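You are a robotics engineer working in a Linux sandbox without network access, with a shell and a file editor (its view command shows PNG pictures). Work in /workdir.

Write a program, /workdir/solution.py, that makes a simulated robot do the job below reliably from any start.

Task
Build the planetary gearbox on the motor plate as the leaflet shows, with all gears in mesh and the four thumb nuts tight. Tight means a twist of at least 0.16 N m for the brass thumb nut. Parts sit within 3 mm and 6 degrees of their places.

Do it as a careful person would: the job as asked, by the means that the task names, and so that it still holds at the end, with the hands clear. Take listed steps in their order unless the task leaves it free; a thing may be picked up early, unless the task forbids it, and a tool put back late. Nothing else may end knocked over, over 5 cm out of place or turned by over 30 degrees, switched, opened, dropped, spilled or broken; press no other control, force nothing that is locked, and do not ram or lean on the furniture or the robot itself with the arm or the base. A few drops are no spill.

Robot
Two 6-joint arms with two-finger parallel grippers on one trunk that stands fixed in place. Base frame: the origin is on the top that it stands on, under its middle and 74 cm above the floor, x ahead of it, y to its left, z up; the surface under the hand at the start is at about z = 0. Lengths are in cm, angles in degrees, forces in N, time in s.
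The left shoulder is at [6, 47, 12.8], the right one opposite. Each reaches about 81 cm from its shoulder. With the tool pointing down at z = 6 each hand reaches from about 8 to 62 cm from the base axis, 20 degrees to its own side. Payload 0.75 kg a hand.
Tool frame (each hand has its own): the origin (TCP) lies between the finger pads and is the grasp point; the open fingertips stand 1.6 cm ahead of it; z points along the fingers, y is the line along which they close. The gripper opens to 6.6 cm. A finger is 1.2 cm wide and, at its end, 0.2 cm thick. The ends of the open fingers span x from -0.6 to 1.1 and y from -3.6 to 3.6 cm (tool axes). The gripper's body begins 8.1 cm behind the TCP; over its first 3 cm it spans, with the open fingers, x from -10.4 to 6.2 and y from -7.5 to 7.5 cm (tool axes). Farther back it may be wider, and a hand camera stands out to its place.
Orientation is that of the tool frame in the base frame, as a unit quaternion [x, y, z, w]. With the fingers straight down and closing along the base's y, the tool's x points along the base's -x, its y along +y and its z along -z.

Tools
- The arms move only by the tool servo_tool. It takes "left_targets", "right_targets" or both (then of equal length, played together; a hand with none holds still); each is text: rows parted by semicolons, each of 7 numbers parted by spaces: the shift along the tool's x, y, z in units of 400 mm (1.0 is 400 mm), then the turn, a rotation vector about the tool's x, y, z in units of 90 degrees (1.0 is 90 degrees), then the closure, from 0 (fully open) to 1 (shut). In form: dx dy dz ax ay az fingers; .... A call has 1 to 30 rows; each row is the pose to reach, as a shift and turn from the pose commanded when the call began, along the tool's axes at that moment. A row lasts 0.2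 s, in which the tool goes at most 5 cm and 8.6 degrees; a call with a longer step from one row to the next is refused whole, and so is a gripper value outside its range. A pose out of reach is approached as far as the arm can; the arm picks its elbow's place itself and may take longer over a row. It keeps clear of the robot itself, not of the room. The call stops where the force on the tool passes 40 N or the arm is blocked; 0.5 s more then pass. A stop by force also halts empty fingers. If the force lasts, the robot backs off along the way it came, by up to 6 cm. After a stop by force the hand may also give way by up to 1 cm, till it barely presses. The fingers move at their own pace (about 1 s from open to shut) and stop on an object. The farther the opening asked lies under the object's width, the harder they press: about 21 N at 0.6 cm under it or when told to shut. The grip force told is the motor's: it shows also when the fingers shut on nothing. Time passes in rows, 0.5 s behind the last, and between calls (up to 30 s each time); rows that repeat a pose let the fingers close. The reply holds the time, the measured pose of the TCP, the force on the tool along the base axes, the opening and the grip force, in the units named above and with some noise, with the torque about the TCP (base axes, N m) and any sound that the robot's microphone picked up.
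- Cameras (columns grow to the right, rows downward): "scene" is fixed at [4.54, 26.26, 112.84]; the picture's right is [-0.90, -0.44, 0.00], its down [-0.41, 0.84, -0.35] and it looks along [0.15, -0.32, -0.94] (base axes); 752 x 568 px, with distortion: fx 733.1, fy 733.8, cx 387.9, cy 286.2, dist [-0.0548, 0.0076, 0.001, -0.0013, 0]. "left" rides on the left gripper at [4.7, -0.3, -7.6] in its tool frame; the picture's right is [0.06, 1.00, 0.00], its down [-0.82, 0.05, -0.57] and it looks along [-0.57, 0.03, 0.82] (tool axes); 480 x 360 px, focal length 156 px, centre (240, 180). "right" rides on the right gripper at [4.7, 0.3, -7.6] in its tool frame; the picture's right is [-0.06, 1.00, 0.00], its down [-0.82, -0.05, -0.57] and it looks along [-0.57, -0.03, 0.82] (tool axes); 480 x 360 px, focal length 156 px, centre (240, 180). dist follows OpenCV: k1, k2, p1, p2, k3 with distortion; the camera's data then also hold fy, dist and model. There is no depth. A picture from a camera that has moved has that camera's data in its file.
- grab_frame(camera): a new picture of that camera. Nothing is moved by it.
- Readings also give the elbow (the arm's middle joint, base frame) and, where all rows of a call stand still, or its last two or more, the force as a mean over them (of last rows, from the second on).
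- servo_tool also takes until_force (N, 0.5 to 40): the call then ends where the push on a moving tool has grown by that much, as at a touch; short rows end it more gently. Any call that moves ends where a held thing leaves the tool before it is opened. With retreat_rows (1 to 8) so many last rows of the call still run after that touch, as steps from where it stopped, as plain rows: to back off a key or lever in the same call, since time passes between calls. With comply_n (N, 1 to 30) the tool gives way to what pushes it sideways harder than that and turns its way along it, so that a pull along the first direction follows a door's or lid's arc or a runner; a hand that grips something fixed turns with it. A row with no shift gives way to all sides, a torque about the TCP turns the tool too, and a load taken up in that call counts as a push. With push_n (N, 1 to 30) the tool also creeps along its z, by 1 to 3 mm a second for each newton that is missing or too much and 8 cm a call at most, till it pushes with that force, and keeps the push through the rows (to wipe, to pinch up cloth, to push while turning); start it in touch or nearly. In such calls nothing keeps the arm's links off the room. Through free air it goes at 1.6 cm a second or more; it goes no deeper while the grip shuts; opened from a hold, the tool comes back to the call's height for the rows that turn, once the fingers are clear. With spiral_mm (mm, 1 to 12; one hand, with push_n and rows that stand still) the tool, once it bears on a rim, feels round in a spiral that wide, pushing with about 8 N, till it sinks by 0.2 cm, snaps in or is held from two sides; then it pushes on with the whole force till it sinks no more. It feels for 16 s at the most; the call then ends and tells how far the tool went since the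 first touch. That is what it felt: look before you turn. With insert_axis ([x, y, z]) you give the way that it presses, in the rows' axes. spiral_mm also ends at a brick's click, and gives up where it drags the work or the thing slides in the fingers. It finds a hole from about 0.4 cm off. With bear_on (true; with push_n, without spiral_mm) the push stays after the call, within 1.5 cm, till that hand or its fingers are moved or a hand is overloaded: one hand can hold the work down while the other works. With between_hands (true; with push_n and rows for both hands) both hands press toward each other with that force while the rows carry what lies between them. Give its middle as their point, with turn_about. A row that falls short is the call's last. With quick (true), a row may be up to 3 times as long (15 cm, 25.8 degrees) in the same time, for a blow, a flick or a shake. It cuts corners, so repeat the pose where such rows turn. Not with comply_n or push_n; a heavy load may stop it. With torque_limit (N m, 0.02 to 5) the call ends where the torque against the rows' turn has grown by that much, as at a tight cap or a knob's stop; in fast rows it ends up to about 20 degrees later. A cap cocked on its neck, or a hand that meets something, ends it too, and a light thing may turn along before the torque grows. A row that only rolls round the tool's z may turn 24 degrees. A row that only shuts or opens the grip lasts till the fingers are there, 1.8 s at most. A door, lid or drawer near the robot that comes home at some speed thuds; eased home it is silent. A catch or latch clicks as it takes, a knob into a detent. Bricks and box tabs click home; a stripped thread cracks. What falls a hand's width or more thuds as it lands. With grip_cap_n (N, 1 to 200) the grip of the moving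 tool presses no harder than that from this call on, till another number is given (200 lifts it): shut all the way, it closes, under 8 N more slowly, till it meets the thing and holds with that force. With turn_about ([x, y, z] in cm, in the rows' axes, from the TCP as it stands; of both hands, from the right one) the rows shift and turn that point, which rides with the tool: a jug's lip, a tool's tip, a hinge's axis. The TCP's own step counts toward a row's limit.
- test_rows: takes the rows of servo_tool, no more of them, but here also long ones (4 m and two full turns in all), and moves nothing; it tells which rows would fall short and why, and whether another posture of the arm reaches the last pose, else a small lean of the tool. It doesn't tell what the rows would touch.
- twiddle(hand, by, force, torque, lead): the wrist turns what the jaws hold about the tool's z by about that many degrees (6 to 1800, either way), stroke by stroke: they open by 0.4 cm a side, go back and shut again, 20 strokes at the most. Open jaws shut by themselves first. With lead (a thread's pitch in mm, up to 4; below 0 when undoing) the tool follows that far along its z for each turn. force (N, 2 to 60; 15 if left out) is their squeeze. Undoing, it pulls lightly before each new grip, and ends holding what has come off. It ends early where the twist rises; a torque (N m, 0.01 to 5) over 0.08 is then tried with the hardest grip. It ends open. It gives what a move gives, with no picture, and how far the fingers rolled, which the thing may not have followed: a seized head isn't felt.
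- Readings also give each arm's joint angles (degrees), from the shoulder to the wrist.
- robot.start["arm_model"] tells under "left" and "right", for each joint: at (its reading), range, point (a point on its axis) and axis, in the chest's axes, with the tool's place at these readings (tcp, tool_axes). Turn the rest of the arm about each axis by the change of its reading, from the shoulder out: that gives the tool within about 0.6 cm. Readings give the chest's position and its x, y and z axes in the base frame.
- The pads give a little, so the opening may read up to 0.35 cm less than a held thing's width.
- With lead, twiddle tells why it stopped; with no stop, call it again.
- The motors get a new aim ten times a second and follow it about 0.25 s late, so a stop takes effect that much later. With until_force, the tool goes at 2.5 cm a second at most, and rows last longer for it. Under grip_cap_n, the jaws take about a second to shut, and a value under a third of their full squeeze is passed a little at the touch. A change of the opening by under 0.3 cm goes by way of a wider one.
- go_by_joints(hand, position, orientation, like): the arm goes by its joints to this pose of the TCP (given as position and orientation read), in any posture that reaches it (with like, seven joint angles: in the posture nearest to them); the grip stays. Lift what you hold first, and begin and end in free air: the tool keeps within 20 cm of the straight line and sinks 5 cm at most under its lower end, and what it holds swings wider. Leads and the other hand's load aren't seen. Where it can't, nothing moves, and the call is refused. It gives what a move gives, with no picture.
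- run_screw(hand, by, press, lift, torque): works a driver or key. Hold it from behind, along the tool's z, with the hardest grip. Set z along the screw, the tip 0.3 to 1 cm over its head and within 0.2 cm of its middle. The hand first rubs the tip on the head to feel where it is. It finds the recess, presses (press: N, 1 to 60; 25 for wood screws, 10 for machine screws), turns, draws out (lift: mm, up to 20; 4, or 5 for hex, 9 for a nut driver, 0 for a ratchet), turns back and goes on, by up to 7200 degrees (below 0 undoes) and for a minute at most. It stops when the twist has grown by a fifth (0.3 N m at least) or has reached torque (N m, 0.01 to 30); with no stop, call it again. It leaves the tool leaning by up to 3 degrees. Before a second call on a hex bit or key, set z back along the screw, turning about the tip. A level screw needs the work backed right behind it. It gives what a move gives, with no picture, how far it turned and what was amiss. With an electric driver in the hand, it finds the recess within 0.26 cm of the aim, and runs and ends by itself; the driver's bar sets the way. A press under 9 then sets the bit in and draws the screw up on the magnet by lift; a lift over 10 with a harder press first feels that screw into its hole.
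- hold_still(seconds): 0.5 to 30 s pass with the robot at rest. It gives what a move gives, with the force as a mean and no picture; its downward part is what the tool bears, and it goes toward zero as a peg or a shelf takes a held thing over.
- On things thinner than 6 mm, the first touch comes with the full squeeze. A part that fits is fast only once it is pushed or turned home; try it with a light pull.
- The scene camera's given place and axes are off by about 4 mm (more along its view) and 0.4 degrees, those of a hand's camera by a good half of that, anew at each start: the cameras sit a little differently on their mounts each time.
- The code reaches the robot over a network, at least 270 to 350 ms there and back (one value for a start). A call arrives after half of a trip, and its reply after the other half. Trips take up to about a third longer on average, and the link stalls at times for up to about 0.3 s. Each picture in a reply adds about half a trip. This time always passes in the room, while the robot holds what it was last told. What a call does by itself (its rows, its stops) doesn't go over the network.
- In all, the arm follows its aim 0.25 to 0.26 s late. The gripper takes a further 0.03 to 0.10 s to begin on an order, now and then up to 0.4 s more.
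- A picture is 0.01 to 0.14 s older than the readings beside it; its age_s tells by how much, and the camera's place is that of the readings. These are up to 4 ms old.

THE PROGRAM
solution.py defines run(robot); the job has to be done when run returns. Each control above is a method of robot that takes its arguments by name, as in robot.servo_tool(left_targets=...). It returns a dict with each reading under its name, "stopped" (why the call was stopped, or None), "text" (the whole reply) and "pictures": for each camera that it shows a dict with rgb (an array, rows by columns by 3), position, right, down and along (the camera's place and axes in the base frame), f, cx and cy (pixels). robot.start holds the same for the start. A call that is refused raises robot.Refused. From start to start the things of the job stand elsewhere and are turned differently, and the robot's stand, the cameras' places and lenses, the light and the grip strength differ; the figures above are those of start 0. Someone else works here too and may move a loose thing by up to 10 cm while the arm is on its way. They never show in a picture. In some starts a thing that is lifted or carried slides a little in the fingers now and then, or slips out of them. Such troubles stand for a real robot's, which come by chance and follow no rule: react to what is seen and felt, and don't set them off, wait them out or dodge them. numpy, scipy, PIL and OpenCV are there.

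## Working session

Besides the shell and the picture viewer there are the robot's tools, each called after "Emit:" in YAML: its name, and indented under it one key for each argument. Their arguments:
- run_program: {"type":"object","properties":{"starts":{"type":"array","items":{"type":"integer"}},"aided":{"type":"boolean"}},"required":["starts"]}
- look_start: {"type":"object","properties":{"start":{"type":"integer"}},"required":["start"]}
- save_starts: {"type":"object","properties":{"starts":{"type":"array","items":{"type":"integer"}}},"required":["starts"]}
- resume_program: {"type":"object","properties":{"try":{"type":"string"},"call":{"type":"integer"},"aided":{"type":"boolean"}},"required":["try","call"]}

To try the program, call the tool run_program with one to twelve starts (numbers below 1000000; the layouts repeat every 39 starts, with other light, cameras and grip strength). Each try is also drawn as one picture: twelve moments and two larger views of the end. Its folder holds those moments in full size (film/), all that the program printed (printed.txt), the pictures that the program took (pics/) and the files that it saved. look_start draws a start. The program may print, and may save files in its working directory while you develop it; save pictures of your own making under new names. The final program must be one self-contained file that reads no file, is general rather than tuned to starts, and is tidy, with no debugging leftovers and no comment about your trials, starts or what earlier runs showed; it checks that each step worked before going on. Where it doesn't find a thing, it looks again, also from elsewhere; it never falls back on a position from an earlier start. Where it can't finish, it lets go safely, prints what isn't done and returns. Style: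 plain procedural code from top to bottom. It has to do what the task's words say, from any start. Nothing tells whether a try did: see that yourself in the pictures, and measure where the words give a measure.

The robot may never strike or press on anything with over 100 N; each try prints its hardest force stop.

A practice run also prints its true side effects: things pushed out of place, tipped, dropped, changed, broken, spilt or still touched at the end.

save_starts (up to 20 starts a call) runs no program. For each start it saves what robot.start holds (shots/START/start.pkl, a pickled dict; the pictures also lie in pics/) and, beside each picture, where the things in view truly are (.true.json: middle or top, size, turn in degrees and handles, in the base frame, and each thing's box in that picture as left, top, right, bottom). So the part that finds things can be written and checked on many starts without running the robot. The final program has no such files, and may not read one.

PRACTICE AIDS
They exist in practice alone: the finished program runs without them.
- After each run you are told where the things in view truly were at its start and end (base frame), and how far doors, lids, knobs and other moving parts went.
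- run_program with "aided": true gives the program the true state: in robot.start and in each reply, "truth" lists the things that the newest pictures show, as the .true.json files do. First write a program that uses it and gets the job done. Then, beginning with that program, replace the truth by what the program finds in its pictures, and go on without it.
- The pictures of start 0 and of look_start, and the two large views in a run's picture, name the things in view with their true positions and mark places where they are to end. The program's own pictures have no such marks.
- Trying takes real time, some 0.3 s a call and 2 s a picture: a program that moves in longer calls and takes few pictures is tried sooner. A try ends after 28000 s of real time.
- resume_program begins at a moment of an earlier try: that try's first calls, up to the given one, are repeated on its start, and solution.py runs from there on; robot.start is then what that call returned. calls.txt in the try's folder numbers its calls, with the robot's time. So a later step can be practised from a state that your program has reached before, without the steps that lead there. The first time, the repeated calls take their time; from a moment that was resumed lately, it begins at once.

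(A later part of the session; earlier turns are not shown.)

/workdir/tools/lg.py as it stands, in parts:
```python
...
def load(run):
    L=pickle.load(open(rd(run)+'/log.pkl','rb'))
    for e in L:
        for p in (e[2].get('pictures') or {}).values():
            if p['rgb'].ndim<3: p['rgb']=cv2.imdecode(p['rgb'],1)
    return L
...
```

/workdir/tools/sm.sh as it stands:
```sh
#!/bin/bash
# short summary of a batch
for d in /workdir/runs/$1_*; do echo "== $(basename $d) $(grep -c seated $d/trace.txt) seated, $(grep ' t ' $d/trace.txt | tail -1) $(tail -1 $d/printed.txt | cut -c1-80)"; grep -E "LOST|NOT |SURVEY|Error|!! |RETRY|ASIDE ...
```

```bash
cd /workdir && cat src/a_base.py src/b_move.py
```

```text
"""Builds the planetary gearbox on the motor plate. Lengths are in cm, angles in radians."""
import cv2
import numpy as np
from scipy.spatial.transform import Rotation

HANDS = ('left', 'right')
DEG = np.pi / 180
UP = np.array([0.0, 0.0, 1.0])

# The arm and its gripper.
UPPER_ARM, FOREARM, WRIST_TO_TCP, ELBOW_BEND = 30.59, 30.0, 19.973, 11.31 * DEG
FOOT_RADIUS, FOOT_TOP = 11.3, 8.9  # the robot keeps its hands out of this space round each arm's foot
FULL_OPENING = 6.6
TIP = 1.58
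FINGER_EDGES = np.array([[[0.788, 0.117, 1.819], [1.899, 2.462, -3.686]],
                         [[-2.987, 0.795, -6.238], [-0.311, 0.054, 1.041]]])
FINGER_CORNERS = np.array([[0.86, 0.0, 1.6], [-0.15, 0.0, 1.6], [0.86, 0.22, 1.6], [2.0, 2.5, -3.8],
                           [1.9, 0.6, -3.8], [-2.8, 0.7, -5.6], [-2.4, 0.9, -7.0], [-2.4, 2.5, -7.0]])
FINGER_BOSS = np.array([[2.05 + 0.95 * np.cos(a), y, -5.0 + 0.95 * np.sin(a)]
                        for a in np.arange(8) * np.pi / 4 for y in (0.7, 2.6)]
                       + [[x, y, z] for x, z in ((2.0, -6.8), (-2.4, -7.0), (-2.6, -5.6)) for y in (0.8, 2.6)])

# The motor plate on its board; the pins' top is measured from the plate.
PLATE_HALF, PLATE_THICK, PLATE_TOP, BOARD_HALF = 7.46, 0.47, 5.75, (7.8, 9.6)
ORBIT, PIN_TOP, TOOTH_TOP = 3.75, 5.66, 1.2

# The parts, in the leaflet's order.
# profile: radii and heights. filled: the share of its outline that has its colour.
# grip: the fingertips' height, the place along the pads, the width.
# entry and seat: the heights of its foot over the plate where it begins to go in, and where it ends.
# rests: the tilts, in degrees, in which it may lie after a fall. waist: the height and width at which it is then taken.
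PARTS = {
    'sun': dict(count=1, height=3.3, profile=[(1.7, 0), (1.7, 1.2), (0.94, 3.3)], filled=(0.3, 2),
                grip=(1.8, 0.3, 1.9), entry=2.25, seat=0.17, rests=(108,), waist=(2.4, 1.9),
                teeth=12, pitch_radius=1.5),
    'bearing': dict(count=4, height=1.1, profile=[(1.1, 0), (1.1, 1.1)], filled=(0.2, 2),
                    grip=(0.2, 0.3, 2.2), entry=PIN_TOP, seat=0.22, rests=(90,), waist=(0.6, 2.2)),
    'planet': dict(count=4, height=2.3, profile=[(2.45, 0), (2.45, 1.2), (1.48, 2.3)], filled=(0.3, 2),
                   grip=(1.42, 0.3, 3.0), entry=1.35, seat=0.22, rests=(90, 180), waist=(0.6, 4.9),
                   teeth=18, pitch_radius=2.25),
    'ring': dict(count=1, height=2.4, profile=[(7.15, 0), (7.15, 2.4)], filled=(0.1, 0.7),
                 grip=(1.62, 0.3, 0.85), entry=1.35, seat=0.0, teeth=48, pitch_radius=6.0),
    'spacer': dict(count=4, height=2.6, profile=[(0.65, 0), (0.65, 2.6)], filled=(0.3, 2),
                   grip=(1.5, 0.3, 1.3), entry=PIN_TOP, seat=1.32, rests=(90,), waist=(1.55, 1.3)),
    'brace': dict(count=1, height=1.0, profile=[(4.3, 0), (4.3, 1.0)], filled=(0.2, 0.8),
                  grip=(0.2, 0.35, 3.45), entry=PIN_TOP, seat=3.9),
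    'nut': dict(count=4, height=1.7, profile=[(0.8, 0), (1.2, 0.72), (1.2, 1.7)], filled=(0.2, 2),
                grip=(0.7, 0.1, 2.35), entry=PIN_TOP, seat=4.92, rests=(57, 90, 180), waist=(1.1, 2.35))}
RING_WALL = 6.72

# What is known of each arm, and of the table and the job, as the work goes on.
ARM = {hand: {} for hand in HANDS}
JOB = {}


# ---------------------------------------------------------------- geometry

def rot_y(angle):
    c, s = np.cos(angle), np.sin(angle)
    return np.array([[c, 0, s], [0, 1, 0], [-s, 0, c]])


def rot_z(angle):
    c, s = np.cos(angle), np.sin(angle)
    return np.array([[c, -s, 0], [s, c, 0], [0, 0, 1]])


def pose(rotation, position):
    out = np.eye(4)
    out[:3, :3], out[:3, 3] = rotation, position
    return out


def invert(frame):
    return pose(frame[:3, :3].T, -frame[:3, :3].T @ frame[:3, 3])


def apply(frame, points):
    return np.asarray(points, float) @ frame[:3, :3].T + frame[:3, 3]


def twist(six):
    """The pose given by a rotation vector and a shift."""
    return pose(cv2.Rodrigues(np.array(six[:3], float))[0], six[3:])


def untwist(frame):
    m = frame[:3, :3]
    axis = np.array([m[2, 1] - m[1, 2], m[0, 2] - m[2, 0], m[1, 0] - m[0, 1]]) / 2
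    sine = np.sqrt(axis @ axis) + 1e-12
    return np.concatenate([axis * np.arctan2(sine, (m.trace() - 1) / 2) / sine, frame[:3, 3]])


def wrap(angle, period=2 * np.pi):
    return (angle + period / 2) % period - period / 2


def polar(radius, angle, z=0.0):
    return np.stack(np.broadcast_arrays(radius * np.cos(angle), radius * np.sin(angle), z), -1)


def grid(xs, ys, zs):
    return np.stack(np.meshgrid(xs, ys, zs), -1).reshape(-1, 3)


def facing(yaw, lean=0.0):
    """Fingers down, the camera looking toward yaw, the fingertips swung ahead by lean."""
    return rot_z(yaw) @ rot_y(np.pi - lean)


def solve(residuals, x, rounds):
    """Gauss-Newton steps; gives the solution and its information matrix."""
    for _ in range(rounds):
        r = residuals(x)
        slopes = np.stack([(residuals(x + step) - r) / 1e-5 for step in np.eye(len(x)) * 1e-5], 1)
        information = slopes.T @ slopes
        x = x - np.linalg.solve(information, slopes.T @ r)
    return x, information


# ---------------------------------------------------------------- the arm's model

def elbow_of(hand, q):
    return ARM[hand]['shoulder'] + UPPER_ARM * rot_z(q[0]) @ rot_y(q[1] + ELBOW_BEND)[:, 2]


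def forward(hand, q):
    forearm = rot_z(q[0]) @ rot_y(q[1] + q[2])
    tool = forearm @ rot_z(q[3]) @ rot_y(q[4]) @ rot_z(q[5])
    return pose(tool, elbow_of(hand, q) + FOREARM * forearm[:, 2] + WRIST_TO_TCP * tool[:, 2])


def inverse(hand, tool):
    """Joint angles with the elbow up; a pose out of reach gives the stretched arm."""
    wrist = tool[:3, 3] - WRIST_TO_TCP * tool[:3, 2] - ARM[hand]['shoulder']
    reach = np.clip(np.linalg.norm(wrist), 1, UPPER_ARM + FOREARM - 1e-6)
    heading, slope = np.arctan2(wrist[1], wrist[0]), np.arctan2(np.hypot(*wrist[:2]), wrist[2])
    upper = slope - np.arccos((UPPER_ARM ** 2 + reach ** 2 - FOREARM ** 2) / (2 * UPPER_ARM * reach)) - ELBOW_BEND
    fore = slope + np.arccos((FOREARM ** 2 + reach ** 2 - UPPER_ARM ** 2) / (2 * FOREARM * reach))
    m = (rot_z(heading) @ rot_y(fore)).T @ tool[:3, :3]
    return np.array([heading, upper, fore - upper, np.arctan2(m[1, 2], m[0, 2]),
                     np.arccos(np.clip(m[2, 2], -1, 1)), np.arctan2(m[2, 1], -m[2, 0])])


# An arm's errors: six joint offsets, four sags under weight, the stand's tilt and shift, the camera's seat.
ERROR_SPREAD = np.r_[[2.5 * DEG] * 6, [0.2 * DEG] * 4, [0.3 * DEG] * 2, [0.15] * 2, [0.15 * DEG] * 3, [0.06] * 3]


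def joint_errors(q, errors):
    upper, fore = np.sin(q[1] + ELBOW_BEND), np.sin(q[1] + q[2])
    swivel = -fore * np.sin(q[3]) * np.sin(q[4])
    pitch = fore * np.cos(q[3]) * np.cos(q[4]) + np.cos(q[1] + q[2]) * np.sin(q[4])
    return errors[:6] + np.r_[0, errors[6:10] * [upper + 0.6 * fore, fore, swivel, pitch], 0]


def stand(hand, errors):
    tilt, shoulder = twist(np.r_[errors[10:12], 0, errors[12:14], 0]), ARM[hand]['shoulder']
    tilt[:3, 3] += shoulder - tilt[:3, :3] @ shoulder
    return tilt


def true_tool(hand, q, errors=None):
    """Where the tool really is when its joints read q."""
    errors = ARM[hand]['errors'] if errors is None else errors
    return stand(hand, errors) @ forward(hand, q + joint_errors(q, errors))


def joints_for(hand, tool):
    """The joint readings at which the tool really has this pose."""
    errors = ARM[hand]['errors']
    q = inverse(hand, invert(stand(hand, errors)) @ tool)
    return q - joint_errors(q - errors[:6], errors)


def camera_mount(hand, errors=None):
    errors = ARM[hand]['errors'] if errors is None else errors
    return ARM[hand]['mount'] @ twist(errors[14:])


def read_pose(reply, hand):
    return pose(Rotation.from_quat(reply[hand + '_orientation']).as_matrix(), reply[hand + '_position'])


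def given_camera(picture):
    axes = np.stack([picture['right'], picture['down'], picture['along']], 1)
    return pose(Rotation.from_matrix(axes).as_matrix(), picture['position'])


def set_up(robot):
    JOB.update(robot=robot, sightings=[], plate=None, wood={}, dazzled={},
               parts=[], built=[], placers=[], lost=[], room=None, busy=None)
    for hand, arm in ARM.items():
        side = -1 if hand == 'left' else 1
        arm['shoulder'] = np.add(robot.start['arm_model'][hand]['point'][1], robot.start['chest position'])
        arm['errors'] = np.zeros(len(ERROR_SPREAD))
        arm['mount'] = pose(rot_z(side * 3.45 * DEG), 0) @ pose(rot_y(-35 * DEG) @ rot_z(90 * DEG), [4.708, 0, -7.6])
        arm['drawn mount'] = arm['mount']
        arm['command'] = read_pose(robot.start, hand)
        arm['q'] = inverse(hand, arm['command'])
        arm.update(closure=0.0, held=None, sure=False, stops=0)
        arm['width'] = robot.start[hand + '_grip_width']
        camera = given_camera(robot.start['pictures'][hand])
        arm['camera shift'] = (camera - arm['command'] @ arm['mount'])[:3, 3] * [1, 1, 0]


# ---------------------------------------------------------------- moving the arms

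LONGEST_SPAN = 60.0


def tool_now(hand):
    return true_tool(hand, ARM[hand]['q'])


def shifted(frame, shift):
    return pose(frame[:3, :3], frame[:3, 3] + shift)


def take_readings(reply):
    for hand, arm in ARM.items():
        tool = read_pose(reply, hand)
        arm['q'], arm['width'] = inverse(hand, tool), reply[hand + '_grip_width']
        arm['twist'] = -tool[:3, 2] @ reply[hand + '_wrist_torque']


def send(hand, steps, **options):
    """One call of the servo with rows of turn and shift; gives why the robot stopped short, or None."""
    arm = ARM[hand]
    rows = ';'.join(' '.join('%.6f' % value for value in (*step[3:] / 40, *step[:3] / (90 * DEG), arm['closure']))
                    for step in steps)
    reply = JOB['robot'].servo_tool(**{hand + '_targets': rows}, **options)
    take_readings(reply)
    stop = reply['stopped'] or next((key for key in reply if 'out of reach' in key), None)
    if stop:
        arm['stops'] += 1
        guess_command(hand)
    else:
        arm['command'] = arm['command'] @ twist(steps[-1])
    return stop


def play(hand, joint_rows):
    """Sends rows of commanded joint angles as tool poses; False if the robot stopped short."""
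    commands = [ARM[hand]['command']]
    for q in joint_rows:
        start = commands[-1]
        step = untwist(invert(start) @ forward(hand, q))
        count = int(max(np.linalg.norm(step[:3]) / (8.3 * DEG), np.linalg.norm(step[3:]) / 4.8)) + 1
        commands += [start @ twist(step * (k + 1) / count) for k in range(count)]
    for first in range(1, len(commands), 20):
        if send(hand, [untwist(invert(ARM[hand]['command']) @ command) for command in commands[first:first + 20]]):
            return False
    return True


def roll(hand, angle, pace, **options):
    """Turns the last joint alone to this angle; gives why it stopped short, or None."""
    by = angle - inverse(hand, ARM[hand]['command'])[5]
    return send(hand, np.linspace(0, [0, 0, by, 0, 0, 0], int(abs(by) / pace) + 2)[1:], **options)


def friction_lag(q, way):
    """How far weight and friction hold each joint from its command; way is 1 or -1 as it turns, 0 at rest."""
    load = np.sin(q[1] + ELBOW_BEND) + 0.95 * np.sin(q[1] + q[2])
    weight, friction = np.array([0, 0.79 * load, 0.3, 0, 0.05, 0]), np.array([0.15, 0.54 * load, 0.45, 0.15, 0.25, 0.2])
    return (weight - way * friction) * DEG


def guess_command(hand):
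    """After a stop, the pose that the arm was last told is known only from where it rests."""
    arm = ARM[hand]
    arm['command'], arm['sure'] = forward(hand, arm['q'] - friction_lag(arm['q'], 0)), False


def know_command(hand):
    """Commands the pose that the arm has, so that later rows start from a known pose."""
    arm = ARM[hand]
    if not arm['sure']:
        guess_command(hand)
        position, orientation = arm['command'][:3, 3], Rotation.from_matrix(arm['command'][:3, :3]).as_quat()
        try:
            take_readings(JOB['robot'].go_by_joints(hand=hand, position=list(position), orientation=list(orientation)))
        except JOB['robot'].Refused:
            return
        arm['sure'] = True


def follow(hand, path):
    """Takes the joints through these readings, leading each one by what its friction holds back."""
    last, rows = ARM[hand]['q'], []
    for q in path:
        rows.append(q - friction_lag(q, np.clip((q - last) / (0.05 * DEG), -1, 1)))
        last = q
    return play(hand, rows + rows[-1:])


def glide(hand, goal, step=1.0):
    """Moves the tool in a straight line to a pose nearby."""
    start = tool_now(hand)
    way = untwist(invert(start) @ goal)
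    count = int(max(np.linalg.norm(way[3:]) / step, np.linalg.norm(way[:3]) / (6 * DEG))) + 1
    return follow(hand, [joints_for(hand, start @ twist(way * (k + 1) / count)) for k in range(count)])


def fine_joints(hand, point):
    """Joint turns per cm of shift of a point of the tool, by the waist, the shoulder and the wrist's pitch alone."""
    q = ARM[hand]['q']
    slopes = np.stack([apply(true_tool(hand, q + np.eye(6)[k] * 1e-4), point) - apply(true_tool(hand, q), point)
                       for k in (0, 1, 4)], 1) / 1e-4
    return np.eye(6)[:, [0, 1, 4]] @ np.linalg.inv(slopes)


def work_in(hand, point, goal, stir, wiggle=0.0, rows=14):
    """Lowers a point of the tool to a place below it, stirring and twisting more and more on the way."""
    q, slopes = ARM[hand]['q'], fine_joints(hand, point)
    miss, commands = goal - apply(tool_now(hand), point), []
    for k in range(1, rows + 1):
        share = min(k / 10, 1)
        aim = q + slopes @ (miss * [1, 1, share] + polar(stir * share * (k < rows), k * 2 * np.pi / 5))
        aim[5] += wiggle * k / rows * (k < rows) * np.sin(k * 2 * np.pi / 7)
        commands.append(aim - friction_lag(aim, np.array([0, 1, 0, 0, 0, 0])))
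    return play(hand, commands)


def rest_at(hand, q):
    """Lets the arm come to rest at these joint readings, with its last joint as it is."""
    q = np.r_[q[:5], ARM[hand]['q'][5]]
    play(hand, [q - friction_lag(q, 0)] * 3)


def want_opening(hand, opening):
    ARM[hand]['closure'] = float(np.clip(1 - opening / FULL_OPENING, 0, 1))


def set_opening(hand, opening):
    want_opening(hand, opening)
    return play(hand, [inverse(hand, ARM[hand]['command'])] * 3)


def holds(hand):
    held = ARM[hand]['held']
    return held is not None and held['widths'][0] < ARM[hand]['width'] < held['widths'][1]


def stance(hand, tool):
    """A pose as heading and distance from the shoulder, height, yaw from that heading, and lean."""
    x, y = tool[:2, 3] - ARM[hand]['shoulder'][:2]
    heading, yaw = np.arctan2(y, x), np.arctan2(-tool[0, 1], tool[1, 1])
    return np.array([heading, np.hypot(x, y), tool[2, 3], wrap(yaw - heading), np.arctan2(-tool[2, 0], -tool[2, 2])])


def stance_pose(hand, values):
    heading, distance, z, yaw, lean = values
    return pose(facing(heading + yaw, lean), ARM[hand]['shoulder'] * [1, 1, 0] + polar(distance, heading, z))


def span(hand, tool):
    """How far the wrist has to be from the shoulder."""
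    return np.linalg.norm(tool[:3, 3] - WRIST_TO_TCP * tool[:3, 2] - ARM[hand]['shoulder'])


def within_reach(hand, tool):
    """This pose, drawn toward the shoulder as far as the arm needs it."""
    wrist = tool[:3, 3] - WRIST_TO_TCP * tool[:3, 2] - ARM[hand]['shoulder']
    share = np.sqrt(max((LONGEST_SPAN + 0.1) ** 2 - wrist[2] ** 2, 1)) / np.hypot(*wrist[:2])
    return shifted(tool, wrist * [1, 1, 0] * min(share - 1, 0))


def route(hand, start, goal, height, farthest):
    """Up to a height, round the shoulder no farther out than given, and down."""
    ends = [stance(hand, start), stance(hand, goal)]
    raised = [np.r_[end[:2], max(end[2], height), end[3:]] for end in ends]
    drawn_in = [np.r_[end[0], min(end[1], farthest), end[2:]] for end in raised]
    corners, path = [ends[0], raised[0], *drawn_in, raised[1], ends[1]], []
    for a, b in zip(corners, corners[1:]):
        change = abs(b - a)
        count = int(np.ceil(max(np.hypot(change[0] * max(a[1], b[1]), np.hypot(change[1], change[2])) / 3.5,
                                np.hypot((b - a)[[0, 3]].sum(), change[4]) / (7.5 * DEG))))
        path += [stance_pose(hand, values) for values in np.linspace(a, b, count + 1)[1:]]
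    return [within_reach(hand, tool) for tool in path[:-1] + [goal]]


def look(hand):
    return make_view(hand, JOB['robot'].grab_frame(camera=hand)['pictures'][hand])
```

```bash
cd /workdir && rm -f view/a.png && python - <<'E'
import cv2,glob,numpy as np,json
fs=sorted(glob.glob('runs/049_start170/pics/*_scene.png'))
print([f.split('/')[-1][:3] for f in fs])
j=json.load(open(fs[0].replace('.png','.json'))); print(j.keys())
def pr(p):
    d=np.array(p)-j['position']; z=d@j['along']; return int(j['cx']+j['f']*(d@j['right'])/z),int(j['cy']+j['f']*(d@j['down'])/z)
u,v=pr([23.5,-44.5,1.2]); print(u,v)
ims=[]
for f in fs[:24]:
    im=cv2.imread(f)[v-40:v+40,u-50:u+30]; im=cv2.resize(im,None,fx=2.5,fy=2.5,interpolation=cv2.INTER_CUBIC)
    cv2.drawMarker(im,(125,100),(0,255,0),cv2.MARKER_CROSS,8)
    cv2.putText(im,f.split('/')[-1][:3],(2,14),0,0.5,(0,0,255),2); ims.append(im)
while len(ims)%6: ims.append(ims[0]*0)
cv2.imwrite('view/a.png',np.vstack([np.hstack(ims[i:i+6]) for i in range(0,len(ims),6)]))
E
```

```text
['000', '059']
dict_keys(['position', 'right', 'down', 'along', 'f', 'cx', 'cy', 'fy', 'dist', 'model', 'age_s'])
588 220
```

View /workdir/view/a.png

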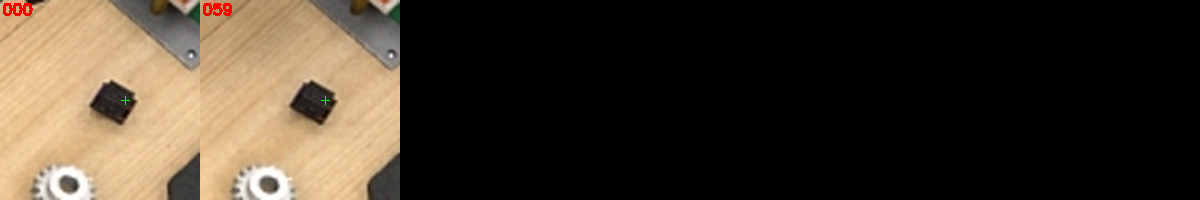

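```bash
cd /workdir && rm -f view/a.png && python - <<'E'
import cv2,glob,numpy as np,json
fs=sorted(glob.glob('runs/049_start170/film/*.png'))
ims=[]
for f in fs:
    im=cv2.imread(f); s=im.shape[1]/752; u,v=int(585*s),int(230*s); h=int(55*s)
    im=cv2.resize(im[v-h:v+h,u-h:u+h],(300,300),interpolation=cv2.INTER_CUBIC)
    cv2.drawMarker(im,(150,123),(0,255,0),cv2.MARKER_CROSS,8)
    cv2.putText(im,f.split('/')[-1][:-4],(2,14),0,0.5,(0,0,255),2); ims.append(im)
print(s)
cv2.imwrite('view/a.png',np.vstack([np.hstack(ims[i:i+4]) for i in range(0,len(ims),4)]))
E
```

```text
0.851063829787234
```

View /workdir/view/a.png

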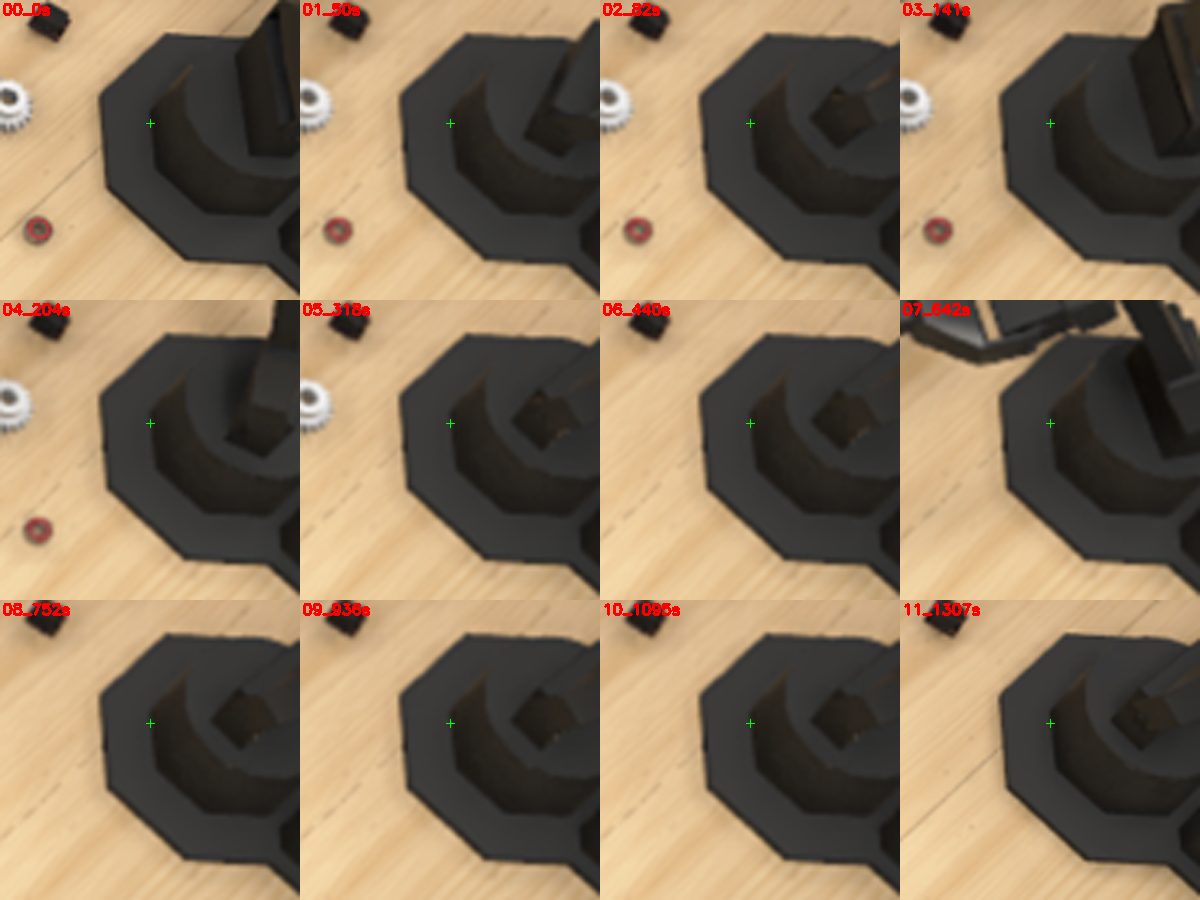

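```bash
cd /workdir && cat src/f_plan.py
```

```text
# ---------------------------------------------------------------- poses and ways that touch nothing

JOINT_LIMITS = np.array([[-168, -100, 6, -168, -100, -166], [168, 66, 170, 168, 121, 166]]) * DEG
HOVER, OPEN_BY, RELAY_COST = 4.5, 2.2, 2.5
TURNS = np.arange(0, 360, 15) * DEG

# To stand a fallen part up: the end from which the hand comes, its lean, and how far it can then swing.
RIGHTINGS = ((0, -50, 95), (0, -35, 80), (0, -15, 60), (0, 10, 35), (1, 43, 95), (1, 25, 60), (1, 0, 35))

# Points on the gripper's body and its camera, in the tool's frame.
BODY = np.concatenate([grid(np.linspace(-2.3, 2.3, 4), np.linspace(-8.5, 8.5, 18), [-6.8]),
                       grid(np.linspace(2, 7, 6), np.linspace(-2.5, 2.5, 5), [-7.4, -11]),
                       grid(np.linspace(-10.5, -4, 6), np.linspace(-3.5, 3.5, 7), [-8.6]),
                       grid([-12.5], np.linspace(-3.5, 3.5, 7), [-10, -15])])


def gripper_points(opening):
    points = [BODY]
    for up in np.arange(0, 8, 0.6):
        xs = np.linspace(max(-0.15 - 0.39 * up, -2.8), 0.86 + 0.2 * up + (up > 5), 2 + int(up))
        ys = opening / 2 + np.array([0.1 * up, min(0.22 + 0.43 * up, 2.6)])
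        points.append(grid(xs, np.r_[ys, -ys], [TIP - up]))
    return np.concatenate(points)


def seat_of(kind, index):
    """The middle of a fitted part's foot, in the plate's frame."""
    return polar(ORBIT * (PARTS[kind]['count'] == 4), (index + 0.5) * np.pi / 2, PARTS[kind]['seat'])


def part_posts(kind, x, y, z):
    """A part that stands at this place as upright tubes."""
    return [(x, y, 6.3 if kind == 'ring' else -9, radius, z + top) for radius, top in PARTS[kind]['profile'][1:]]


def gearbox_posts():
    """The pins and the fitted parts as upright tubes, in the plate's frame."""
    posts = [(*seat_of('nut', index)[:2], -9, 0.4, PIN_TOP) for index in range(4)]
    for kind, index in JOB['built']:
        x, y, z = seat_of(kind, index)
        if kind == 'brace':
            posts += [(*seat_of('nut', k)[:2] * share, -9, 1.0, z + 1) for k in range(4) for share in (0.3, 0.65, 1)]
        else:
            posts += part_posts(kind, x, y, z)
    return np.array(posts)


def known_posts(apart_from=None, within=0.5):
    """The gearbox, the loose parts and the robot's own posts as upright tubes."""
    gearbox = gearbox_posts()
    gearbox[:, [0, 1, 4]] = apply(plate_frame(), gearbox[:, [0, 1, 4]])
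    posts = [post for part in JOB['parts'] if part['evidence'] > 0.3
             for post in part_posts(part['kind'], *part['place'])]
    posts = np.r_[gearbox, posts + robot_posts()]
    return posts if apart_from is None else posts[np.hypot(*(posts[:, :2] - apart_from[:2]).T) > within]


def post_gaps(points, posts):
    """The gap between each point and each post; the posts are along the first axis."""
    x, y, z = np.moveaxis(np.float32(points), -1, 0)
    for post_x, post_y, inner, outer, top in np.float32(posts):
        distance = np.sqrt((x - post_x) ** 2 + (y - post_y) ** 2)
        yield np.maximum(np.maximum(distance - outer, inner - distance), z - top)


def gaps(points, posts):
    """For each set of points, the gap to the plate, its board, the unknown things and each post."""
    x, y, z = np.moveaxis(np.float32(points), -1, 0)
    across, along = abs(x - JOB['plate'][0]), abs(y - JOB['plate'][1])
    cells = [np.clip(index, 0, size - 1).astype(int)
             for index, size in zip((z - 0.5, 2 * (x - MAP_X[0]) + 0.5, 2 * (y - MAP_Y[0]) + 0.5), JOB['room'].shape)]
    out = [np.maximum(np.maximum(across, along) - PLATE_HALF, z - PLATE_TOP),
           np.maximum(np.maximum(across - BOARD_HALF[0], along - BOARD_HALF[1]), z - 1.3),
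           JOB['room'][tuple(cells)] - 0.8 - 0.08 * np.minimum(z, 12)]
    return np.stack([gap.min(-1) for some in (out, post_gaps(points, posts)) for gap in some], -1)


def placed(tools, points):
    tools = np.array(tools)
    return points @ tools[:, :3, :3].transpose(0, 2, 1) + tools[:, None, :3, 3]


def clear_way(hand, goal, lowest):
    """The lowest and shortest way to a pose that keeps the hand and its load clear of everything."""
    arm = ARM[hand]
    if JOB['room'] is None:
        return route(hand, tool_now(hand), goal, max(lowest, 17), 80)
    ways = [route(hand, tool_now(hand), goal, height, farthest)
            for height in (8, 12, 17, 22, 28) if height >= lowest for farthest in (80, 46, 34)]
    points, posts = gripper_points(arm['width'])[::2], known_posts()
    if arm['held']:
        radii = np.linspace(0, radius_of(arm['held']['kind']) + 0.3, 6)[:, None]
        points = np.r_[points, apply(arm['held']['grip'], polar(radii, np.arange(20) * np.pi / 10).reshape(-1, 3))]

    def cost(way):
        tight = np.maximum(2 - gaps(placed(way, points), posts).min(0), 0)
        return (tight ** 2).sum() + 0.02 * len(way) + 0.01 * np.mean([tool[2, 3] for tool in way])

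    return min(ways, key=cost)


def travel(hand, goal):
    """Goes to a pose, by a higher way if the first is stopped; False if it isn't reached or the load is lost."""
    for lowest in (0, 22):
        know_command(hand)
        if follow(hand, [joints_for(hand, tool) for tool in clear_way(hand, goal, lowest)]):
            return True
        if ARM[hand]['held'] and not holds(hand):
            return False
    return np.linalg.norm(tool_now(hand)[:3, 3] - goal[:3, 3]) < 2


def grasp(kind, style):
    """The tool's pose in the frame of a part; the style is its lean and, on the ring, the side of the middle."""
    (lean, side), (tip, along, _) = style, PARTS[kind]['grip']
    rotation = facing(45 * DEG * (kind == 'brace'), lean * DEG)
    tips = np.array([0, side * RING_WALL, tip + 0.5 * abs(np.sin(lean * DEG))])
    return pose(rotation, tips - rotation @ [along, 0, TIP])


def width_of(part):
    """How wide a listed part is where it is taken."""
    return PARTS[part['kind']]['waist'][1] if part['tilt'] else PARTS[part['kind']]['grip'][2]


def fallen_grasp(kind, frame, yaw, lean, depth=0.45):
    """The tool's pose with its fingertips this far past the waist of a fallen part, or else just off the table."""
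    waist, rotation = apply(frame, UP * PARTS[kind]['waist'][0]), facing(yaw, lean)
    depth = min(depth, (waist[2] - 0.1 - 0.5 * abs(np.sin(lean))) / np.cos(lean))
    return pose(rotation, waist - rotation @ [0.35, 0, TIP - depth])


def crowding(kind, place, tools, width):
    """For each of these poses of the tool round a part of this width, how close it comes to other things."""
    on_plate = place[2] > 3
    points = placed(tools, gripper_points(min(width + (0.8 if on_plate else OPEN_BY), FULL_OPENING)))
    posts = known_posts(place, 0.5 if on_plate else min(radius_of(kind) + 0.5, 3))
    posts = posts[np.hypot(*(posts[:, :2] - place[:2]).T) - posts[:, 3] < 20]
    room = np.c_[gaps(points, posts)[:, int(on_plate):], points[:, :len(BODY), 2].min(1) - 1]
    return (4 * np.maximum(0.9 - room, 0) ** 2 + 5 * (room < 0.1)).sum(1)


def strain(hand, tool, headroom=2.5):
    """How awkward a pose, and one that much higher, is for the arm; inf where it can't take them."""
    longest = max(span(hand, tool), span(hand, shifted(tool, UP * headroom)))
    if longest >= LONGEST_SPAN:
        return np.inf
    q = joints_for(hand, tool)
    allowed = ((q > JOINT_LIMITS[0]) & (q < JOINT_LIMITS[1])).all()
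    return 0.3 * max(longest - 58.5, 0) + 0.15 * q[5] ** 2 if allowed else np.inf


def blindness(tools, blind_sides):
    """For each of these poses, the cost of looking at a part from a side from which it wasn't recognised before."""
    return sum(3 * np.maximum(np.array(tools)[:, :3, 1] @ side, 0) for side in blind_sides)


def grasp_options(kind, place, turn, headroom=2.5, hands=HANDS, blind_sides=()):
    """For each hand and style, the cost and the turn of the best grasp of a part that stands at this place."""
    turns, options = turn + TURNS[::6 if kind == 'brace' else 1], {}
    sides = (-1, 1) if kind == 'ring' else (0,)
    for style in [(lean, side) for lean in (0, 10, -10, 20, -20, 30, -30, 40) for side in sides]:
        tools = [standing(np.r_[place, one]) @ grasp(kind, style) for one in turns]
        shared = crowding(kind, place, tools, PARTS[kind]['grip'][2]) + (style[0] / (16 if place[2] > 3 else 35)) ** 2
        for hand in hands:
            costs = shared + blindness(tools, blind_sides) + [strain(hand, tool, headroom) for tool in tools]
            if costs.min() < np.inf:
                options[hand, style] = costs.min(), turns[costs.argmin()]
    return options


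def doubt(part, key):
    """What earlier misses and a poor view add to the cost of taking a part with this hand and style."""
    return (len(part['tried']) + part['tried'].count(key) ** 3 + 3 * part['doubts'] + 2 * (part['evidence'] < 1.5)
            + 5 * JOB['dazzled'][key[0]])


def pick_options(part):
    x, y = min(((part['place'] - arm['shoulder'])[:2] for arm in ARM.values()), key=np.linalg.norm)
    first_turn = np.angle(part['arms']) / 4 if part['kind'] == 'brace' else np.arctan2(y, x)
    options = grasp_options(part['kind'], part['place'], first_turn, blind_sides=part['blind sides'])
    return {key: (cost + doubt(part, key), turn) for key, (cost, turn) in options.items()}


def seat_options(kind, index):
    options = grasp_options(kind, apply(plate_frame(), seat_of(kind, index)), JOB['plate'][2] + 45 * DEG,
                            PIN_TOP + 0.5 - PARTS[kind]['seat'], JOB['placers'])
    return {key: value for key, value in options.items() if kind != 'nut' or key[1][0] == 0}


def best_pair(first, second):
    """The cost, and the hand and style, of the best grip that serves at both ends of a move."""
    return min(((first[key][0] + second[key][0], key) for key in first if key in second), default=(np.inf, None))


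def free_spots(kind, hands, near):
    """The ten best bare places on the table for these hands."""
    spots = grid(np.arange(9, 52, 3.0), np.arange(-45, 46, 3.0), [0])
    room = gaps(spots[:, None], known_posts()).min(1) - radius_of(kind)
    room -= 9 * (np.abs(spots[:, :2] - JOB['plate'][:2]).max(1) < PLATE_HALF + radius_of(kind) + 4)
    costs = 0.03 * np.linalg.norm(spots - near, axis=1) + np.maximum(4.5 - room, 0) ** 2
    for hand in hands:
        costs += (0.1 * (np.hypot(*(spots[:, :2] - ARM[hand]['shoulder'][:2]).T) - 37)) ** 2
    return [spots[k] for k in np.argsort(costs)[:10] if room[k] > 1]


def candidates(kind):
    """The listed parts of a kind, the surest first."""
    return sorted((part for part in JOB['parts'] if part['kind'] == kind and part['evidence'] >= FAINT),
                  key=lambda part: (part['doubts'], -part['evidence']))


def righting_moves(part):
    """The ways to take a fallen part with the hand leaning one way and set it down with the hand leaning the other."""
    kind, tilt, moves = part['kind'], part['tilt'], []
    wanted = min(tilt + 10 * DEG, (95 if kind == 'planet' else 80) * DEG)
    for turn in part['turn'] + TURNS[::1 if tilt > 3 else 12 if kind in ('spacer', 'bearing') else 24]:
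        frame = resting(kind, np.r_[part['place'], turn], tilt)
        for side, lean, swing in RIGHTINGS:
            tool, swing = fallen_grasp(kind, frame, turn + side * np.pi, lean * DEG), min(swing * DEG, wanted)
            shared = (crowding(kind, part['place'], [tool], width_of(part)) + blindness([tool], part['blind sides']))[0]
            shared += 7 * (wanted - swing)
            for key in ((hand, (lean, side)) for hand in HANDS):
                moves.append({'cost': shared + strain(key[0], tool, 4) + doubt(part, key), 'part': part, 'key': key,
                              'turn': turn, 'hold': invert(frame) @ tool, 'tilt': tilt - swing, 'spots': []})
    return moves


def choose_move(kind):
    """The easiest next move for a part of this kind: onto the plate, to a spot from which it gets there, or upright.
    Doubtful parts and tight moves count only after fresh surveys have shown nothing better."""
    free = [index for index in range(PARTS[kind]['count']) if (kind, index) not in JOB['built']]
    parts = [part for part in candidates(kind) if part['doubts'] <= JOB['surveys']][:len(free) + 2 * JOB['surveys']]
    seats = {index: seat_options(kind, index) for index in free}
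    easiest = min(seats.values(), key=lambda options: min(options.values(), default=(np.inf,)))
    picks = [(part, pick_options(part)) for part in parts if not part['tilt']]
    moves = [move for part in parts if part['tilt'] for move in righting_moves(part)]
    for part, options in picks:
        for index in free:
            cost, key = best_pair(options, seats[index])
            if key:
                moves.append({'cost': cost, 'part': part, 'key': key, 'turn': options[key][1],
                              'hold': grasp(kind, key[1]), 'index': index, 'end turn': seats[index][key][1]})
    for part, options in picks if easiest else ():
        least = min(options.values(), default=(np.inf,))[0] + min(easiest.values())[0] + RELAY_COST
        if least < min((move['cost'] for move in moves), default=np.inf):
            for spot in free_spots(kind, [min(one, key=one.get)[0] for one in (options, easiest)], part['place']):
                there = grasp_options(kind, spot, 0)
                cost, key = best_pair(options, there)
                if key:
                    cost += best_pair(there, easiest)[0] + RELAY_COST + 3 * part['relays']
                    moves.append({'cost': cost, 'part': part, 'key': key, 'turn': options[key][1],
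                                  'hold': grasp(kind, key[1]), 'spots': [spot]})
    moves = [move for move in moves if move['cost'] < 25 * (1 + JOB['surveys'] - move['part']['doubts'])]
    return min(moves, key=lambda move: move['cost'], default=None)
```

```bash
cd /workdir && ./mk.sh exp/full.py && cat src/z_dev.py | head -80
```

```text
import pickle, traceback, time, os
LOG = []
OUT = open('trace.txt', 'a')
np.set_printoptions(precision=2, suppress=True, linewidth=220)
NAMES = {'sun': 'sun gear', 'planet': 'planet gear', 'spacer': 'pin spacer', 'bearing': 'planet bearing', 'ring': 'ring gear', 'brace': 'cross brace', 'nut': 'brass thumb nut'}
DEV = {'first': 0}
def say(*a): print('%4d' % (len(LOG) - 1 + DEV['first']), *a, file=OUT, flush=True)
class Spy:
    def __init__(s, robot): s.r = robot; s.start = robot.start; s.Refused = robot.Refused; s.truth = robot.start.get('truth') or []; s.last = robot.start; LOG.append(('start', {}, robot.start))
    def __getattr__(s, name):
        def f(**k):
            r = getattr(s.r, name)(**k)
            e = dict(r)
            if r.get('pictures'): e['pictures'] = {c: dict(p, rgb=cv2.imencode('.png', p['rgb'])[1]) for c, p in r['pictures'].items()}
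            LOG.append((name, k, e, {h: {n: (v.copy() if hasattr(v, 'copy') else v) for n, v in ARM[h].items()} for h in HANDS}, JOB.get('plate')))
            if r.get('truth'): s.truth = r['truth']
            if 'clock' in r: s.last = r
            odd = {a: b for a, b in r.items() if not a.startswith(('left_', 'right_', 'chest', 'text', 'truth', 'pictures', 'clock', 'left joints', 'right joints', 'stopped', 'taken', 'stops so'))}
            if (r['stopped'] and 'torque grew' not in r['stopped']) or odd: say('!!', name, r['stopped'], odd)
            return r
        return f
def tru(kind, frame):
    T = [t for t in JOB['robot'].truth if t['name'] == NAMES[kind]]
    if not T: return ''
    t = min(T, key=lambda t: np.hypot(*(np.array(t['centre'][:2]) - frame[:2, 3])))
    return 'TRUE %s yaw %s tilt %s z %s' % (t['centre'][:2], t['yaw'], t['tilt'], t['foot_top_z'][0])
def force(h): return JOB['robot'].last[h + '_wrist_force']
def checkpoint():
    job = {k: v for k, v in JOB.items() if k not in ('robot', 'room')}
    if not DEV.get('room'): DEV['room'] = 1; np.savez_compressed('room.npz', room=JOB['room'].clip(-30, 30).astype(np.float16))
    pickle.dump((ARM, job), open('state_%d.pkl' % (len(LOG) - 1 + DEV['first']), 'wb'))
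_choose = choose_move
def choose_move(kind):
    checkpoint(); say('t', JOB['robot'].last.get('clock')); return _choose(kind)
def restore(robot, run, call):
    arm, job = pickle.load(open('/workdir/runs/%s/state_%d.pkl' % (run, call), 'rb'))
    JOB.update(job, robot=robot, room=np.load('/workdir/runs/%s/room.npz' % run)['room'].astype(np.float32)); DEV['first'] = call
    for h in HANDS: ARM[h].update(arm[h])
    for p in JOB['parts']: p.setdefault('tried', []); p.setdefault('relays', 0); p.setdefault('tilt', 0); p.setdefault('blind sides', [])
    JOB.setdefault('lost', []); JOB.setdefault('dazzled', dict(left=False, right=False, scene=False))
_run = run
def run(robot):
    try: main(Spy(robot))
    except Exception: say(traceback.format_exc()); print("crashed")
    finally: pickle.dump(LOG, open('log.pkl', 'wb'))
```

Emit:
run_program:
  starts: [170,174]
  aided: true

```text
start 170: the program ran to its end; ended at 1993 s after 950 calls; force stops 0; side effects: none; picture: runs/050_start170/film.png
truly, at the start (base frame, cm): sun gear middle [29.4, -15.1, 1.7], turned -137.0 degrees; planet bearing middle [11.5, -29.6, 0.6], turned 154.0 degrees; planet gear middle [19.6, -17.9, 1.2], turned -122.0 degrees; pin spacer middle [16.8, -26.1, 1.3], turned -176.0 degrees; planet bearing middle [46.4, -33.3, 0.6], turned -105.0 degrees; planet gear middle [20.9, -35.8, 1.2], turned 98.0 degrees; pin spacer middle [28.8, -25.1, 1.3], turned 70.0 degrees; planet bearing middle [47.8, -20.1, 0.6], turned 147.0 degrees; planet gear middle [15.5, -2.8, 1.2], turned -134.0 degrees; pin spacer middle [44.9, -1.1, 1.3], turned -32.0 degrees; planet bearing middle [23.8, 4.6, 0.6], turned 99.0 degrees; planet gear middle [37.0, -15.1, 1.2], turned -104.0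 degrees; pin spacer middle [31.7, -21.1, 1.3], turned 6.0 degrees; ring gear middle [21.0, 21.1, 1.2], turned 8.0 degrees; cross brace middle [40.8, 17.9, 0.5], turned -110.0 degrees; brass thumb nut middle [33.5, 28.5, 0.9], turned -101.0 degrees
truly, at the end (base frame, cm): sun gear middle [33.5, 0.0, 7.6], turned -110.0 degrees; planet gear middle [36.2, -2.6, 7.1], turned -48.0 degrees; planet gear middle [36.0, 2.7, 7.1], turned 103.0 degrees; planet gear middle [30.9, 2.7, 7.1], turned -117.0 degrees; planet gear middle [30.9, -2.7, 7.1], turned -98.0 degrees; ring gear middle [33.4, -0.1, 7.0], turned -11.0 degrees; cross brace middle [33.5, 0.0, 10.2], turned -135.0 degrees; brass thumb nut middle [36.2, -2.6, 11.5], turned -109.0 degrees; brass thumb nut middle [30.8, -2.6, 11.5], turned 51.0 degrees; brass thumb nut middle [36.2, 2.7, 11.5], turned 68.0 degrees; brass thumb nut middle [30.8, 2.7, 11.5], turned -88.0 degrees; clamp nut middle [27.0, -54.0, 8.4], turned -90.0 degrees; fan guard middle [27.0, -62.0, 6.2], turned -90.0 degrees; cooling fan middle [27.0, -62.0, 5.9], turned -90.0 degrees; fan deck middle [27.0, -62.0, 4.8], turned -90.0 degrees; burnt stepper driver middle [23.5, -44.5, 1.2], turned -76.0 degrees
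The gearbox is built and its four nuts are tight.

start 174: the program ran to its end; ended at 1313 s after 656 calls; force stops 0; side effects: none; picture: runs/050_start174/film.png
truly, at the start (base frame, cm): sun gear middle [41.6, 5.8, 1.7], turned 1.0 degrees; planet bearing middle [19.5, -11.3, 0.6], turned 52.0 degrees; planet gear middle [17.9, -18.4, 1.2], turned 63.0 degrees; pin spacer middle [31.3, -20.7, 1.3], turned -137.0 degrees; planet bearing middle [6.7, -5.1, 0.6], turned -37.0 degrees; planet gear middle [16.8, 3.0, 1.2], turned 25.0 degrees; pin spacer middle [37.6, -24.1, 1.3], turned 113.0 degrees; planet bearing middle [14.8, -26.7, 0.6], turned -96.0 degrees; planet gear middle [42.6, -1.8, 1.2], turned 26.0 degrees; pin spacer middle [4.8, -9.3, 1.3], turned 120.0 degrees; planet bearing middle [30.8, -13.6, 0.6], turned -28.0 degrees; planet gear middle [41.0, -11.2, 1.2], turned -73.0 degrees; pin spacer middle [33.6, -30.5, 1.3], turned 144.0 degrees; ring gear middle [26.7, 21.8, 1.2], turned -151.0 degrees; cross brace middle [41.6, 48.3, 0.5], turned -162.0 degrees; brass thumb nut middle [12.8, 12.4, 0.9], turned 58.0 degrees
truly, at the end (base frame, cm): sun gear middle [28.5, 5.0, 7.6], turned -26.0 degrees; planet gear middle [31.2, 2.5, 7.1], turned 136.0 degrees; planet gear middle [25.9, 7.6, 7.1], turned -29.0 degrees; planet gear middle [31.1, 7.6, 7.1], turned -56.0 degrees; planet gear middle [25.9, 2.4, 7.1], turned -78.0 degrees; ring gear middle [28.5, 5.1, 7.0], turned 154.0 degrees; cross brace middle [28.5, 5.0, 10.2], turned -135.0 degrees; brass thumb nut middle [25.8, 7.7, 11.5], turned 97.0 degrees; brass thumb nut middle [25.8, 2.4, 11.5], turned -120.0 degrees; brass thumb nut middle [31.2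, 2.4, 11.5], turned 59.0 degrees; brass thumb nut middle [31.1, 7.7, 11.5], turned 8.0 degrees; clamp nut middle [22.0, -49.0, 8.4], turned -90.0 degrees; fan guard middle [22.0, -57.0, 6.2], turned -90.0 degrees; cooling fan middle [22.0, -57.0, 5.9], turned -90.0 degrees; fan deck middle [22.0, -57.0, 4.8], turned -90.0 degrees; clamp nut middle [22.0, -65.0, 8.4], turned -90.0 degrees
The gearbox is built and its four nuts are tight.
```

```bash
cd /workdir && cp solution_049.py solution.py; for s in 165 166 167 168 169 170 171 172 173 174 175 176; do echo "== $s: $(grep go_by runs/049_start$s/calls.txt | awk '{printf "%s(%ds) ",$1,$2}')"; done; tools/sm.sh 050 150 25
```

```text
== 165: 1(0s) 3(6s) 418(801s) 476(937s) 538(1081s) 613(1254s) 
== 166: 1(1s) 3(3s) 415(770s) 470(905s) 547(1080s) 613(1237s) 
== 167: 1(0s) 3(6s) 437(832s) 488(955s) 540(1078s) 594(1204s) 
== 168: 1(1s) 3(6s) 434(841s) 503(1010s) 576(1180s) 650(1354s) 
== 169: 1(1s) 3(6s) 435(830s) 485(956s) 538(1088s) 615(1262s) 
== 170: 1(1s) 3(6s) 331(601s) 428(815s) 497(974s) 552(1107s) 634(1301s) 
== 171: 1(1s) 3(4s) 440(850s) 507(1009s) 575(1172s) 687(1371s) 743(1509s) 
== 172: 1(1s) 3(3s) 407(772s) 457(899s) 511(1029s) 578(1190s) 
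== 173: 1(1s) 3(6s) 498(949s) 555(1079s) 612(1212s) 671(1349s) 
== 174: 1(0s) 3(5s) 161(304s) 453(854s) 507(981s) 558(1104s) 577(1132s) 642(1285s) 
== 175: 1(1s) 3(5s) 490(1008s) 544(1140s) 595(1270s) 649(1404s) 
== 176: 1(1s) 3(3s) 407(766s) 463(899s) 530(1056s) 596(1220s) 
== 050_start170 19 seated,  895 t 1853.2 The gearbox is built and its four nuts are tight.
 228 !!  stopped in row 9 (right hand): the held thing left the tool;  {}
 228 LOST planet [ 26.9 -24.5  11.6] 0.0
 345    NOT THERE close
 350    NOT THERE
 357 SURVEY
 403    NOT THERE
 413    NOT THERE
 424    NOT THERE
 435    NOT THERE
 444    NOT THERE
 461    NOT THERE close
 473    NOT THERE
 483    NOT THERE
 490 SURVEY
 536    NOT THERE
 546    NOT THERE
 556    NOT THERE
 563 SURVEY
 609    NOT THERE
 618    NOT THERE
 629    NOT THERE
 641    NOT THERE
 652    NOT THERE
 663    NOT THERE
== 050_start174 21 seated,  596 t 1169.5 The gearbox is built and its four nuts are tight.
 265    NOT HELD 0.11
 367    RETRY spacer True None 1.5287609084500162
 379    RETRY spacer True None 1.4877256478051821
 575 !!  None {'left hand out of reach, approached as far as the arm can': "row 5 (row 5: the arm would meet the robot's body; short by 0.6 cm and 0.0
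 577 !!  None {'left hand out of reach, approached as far as the arm can': "row 5 (row 5: the arm would meet the robot's body; short by 0.5 cm and 0.0
 579 !!  None {'left hand out of reach, approached as far as the arm can': "row 1 (row 1: the arm would meet the robot's body; short by 1.0 cm and 0.0
 581 !!  None {'left hand out of reach, approached as far as the arm can': "row 4 (row 4: the arm would meet the robot's body; short by 0.5 cm and 0.0
 583 !!  None {'left hand out of reach, approached as far as the arm can': "row 1 (row 1: the arm would meet the robot's body; short by 0.5 cm and 1.0
 585 !!  None {'left hand out of reach, approached as far as the arm can': "row 3 (row 3: the arm would meet the robot's body; short by 0.4 cm and 0.0
```

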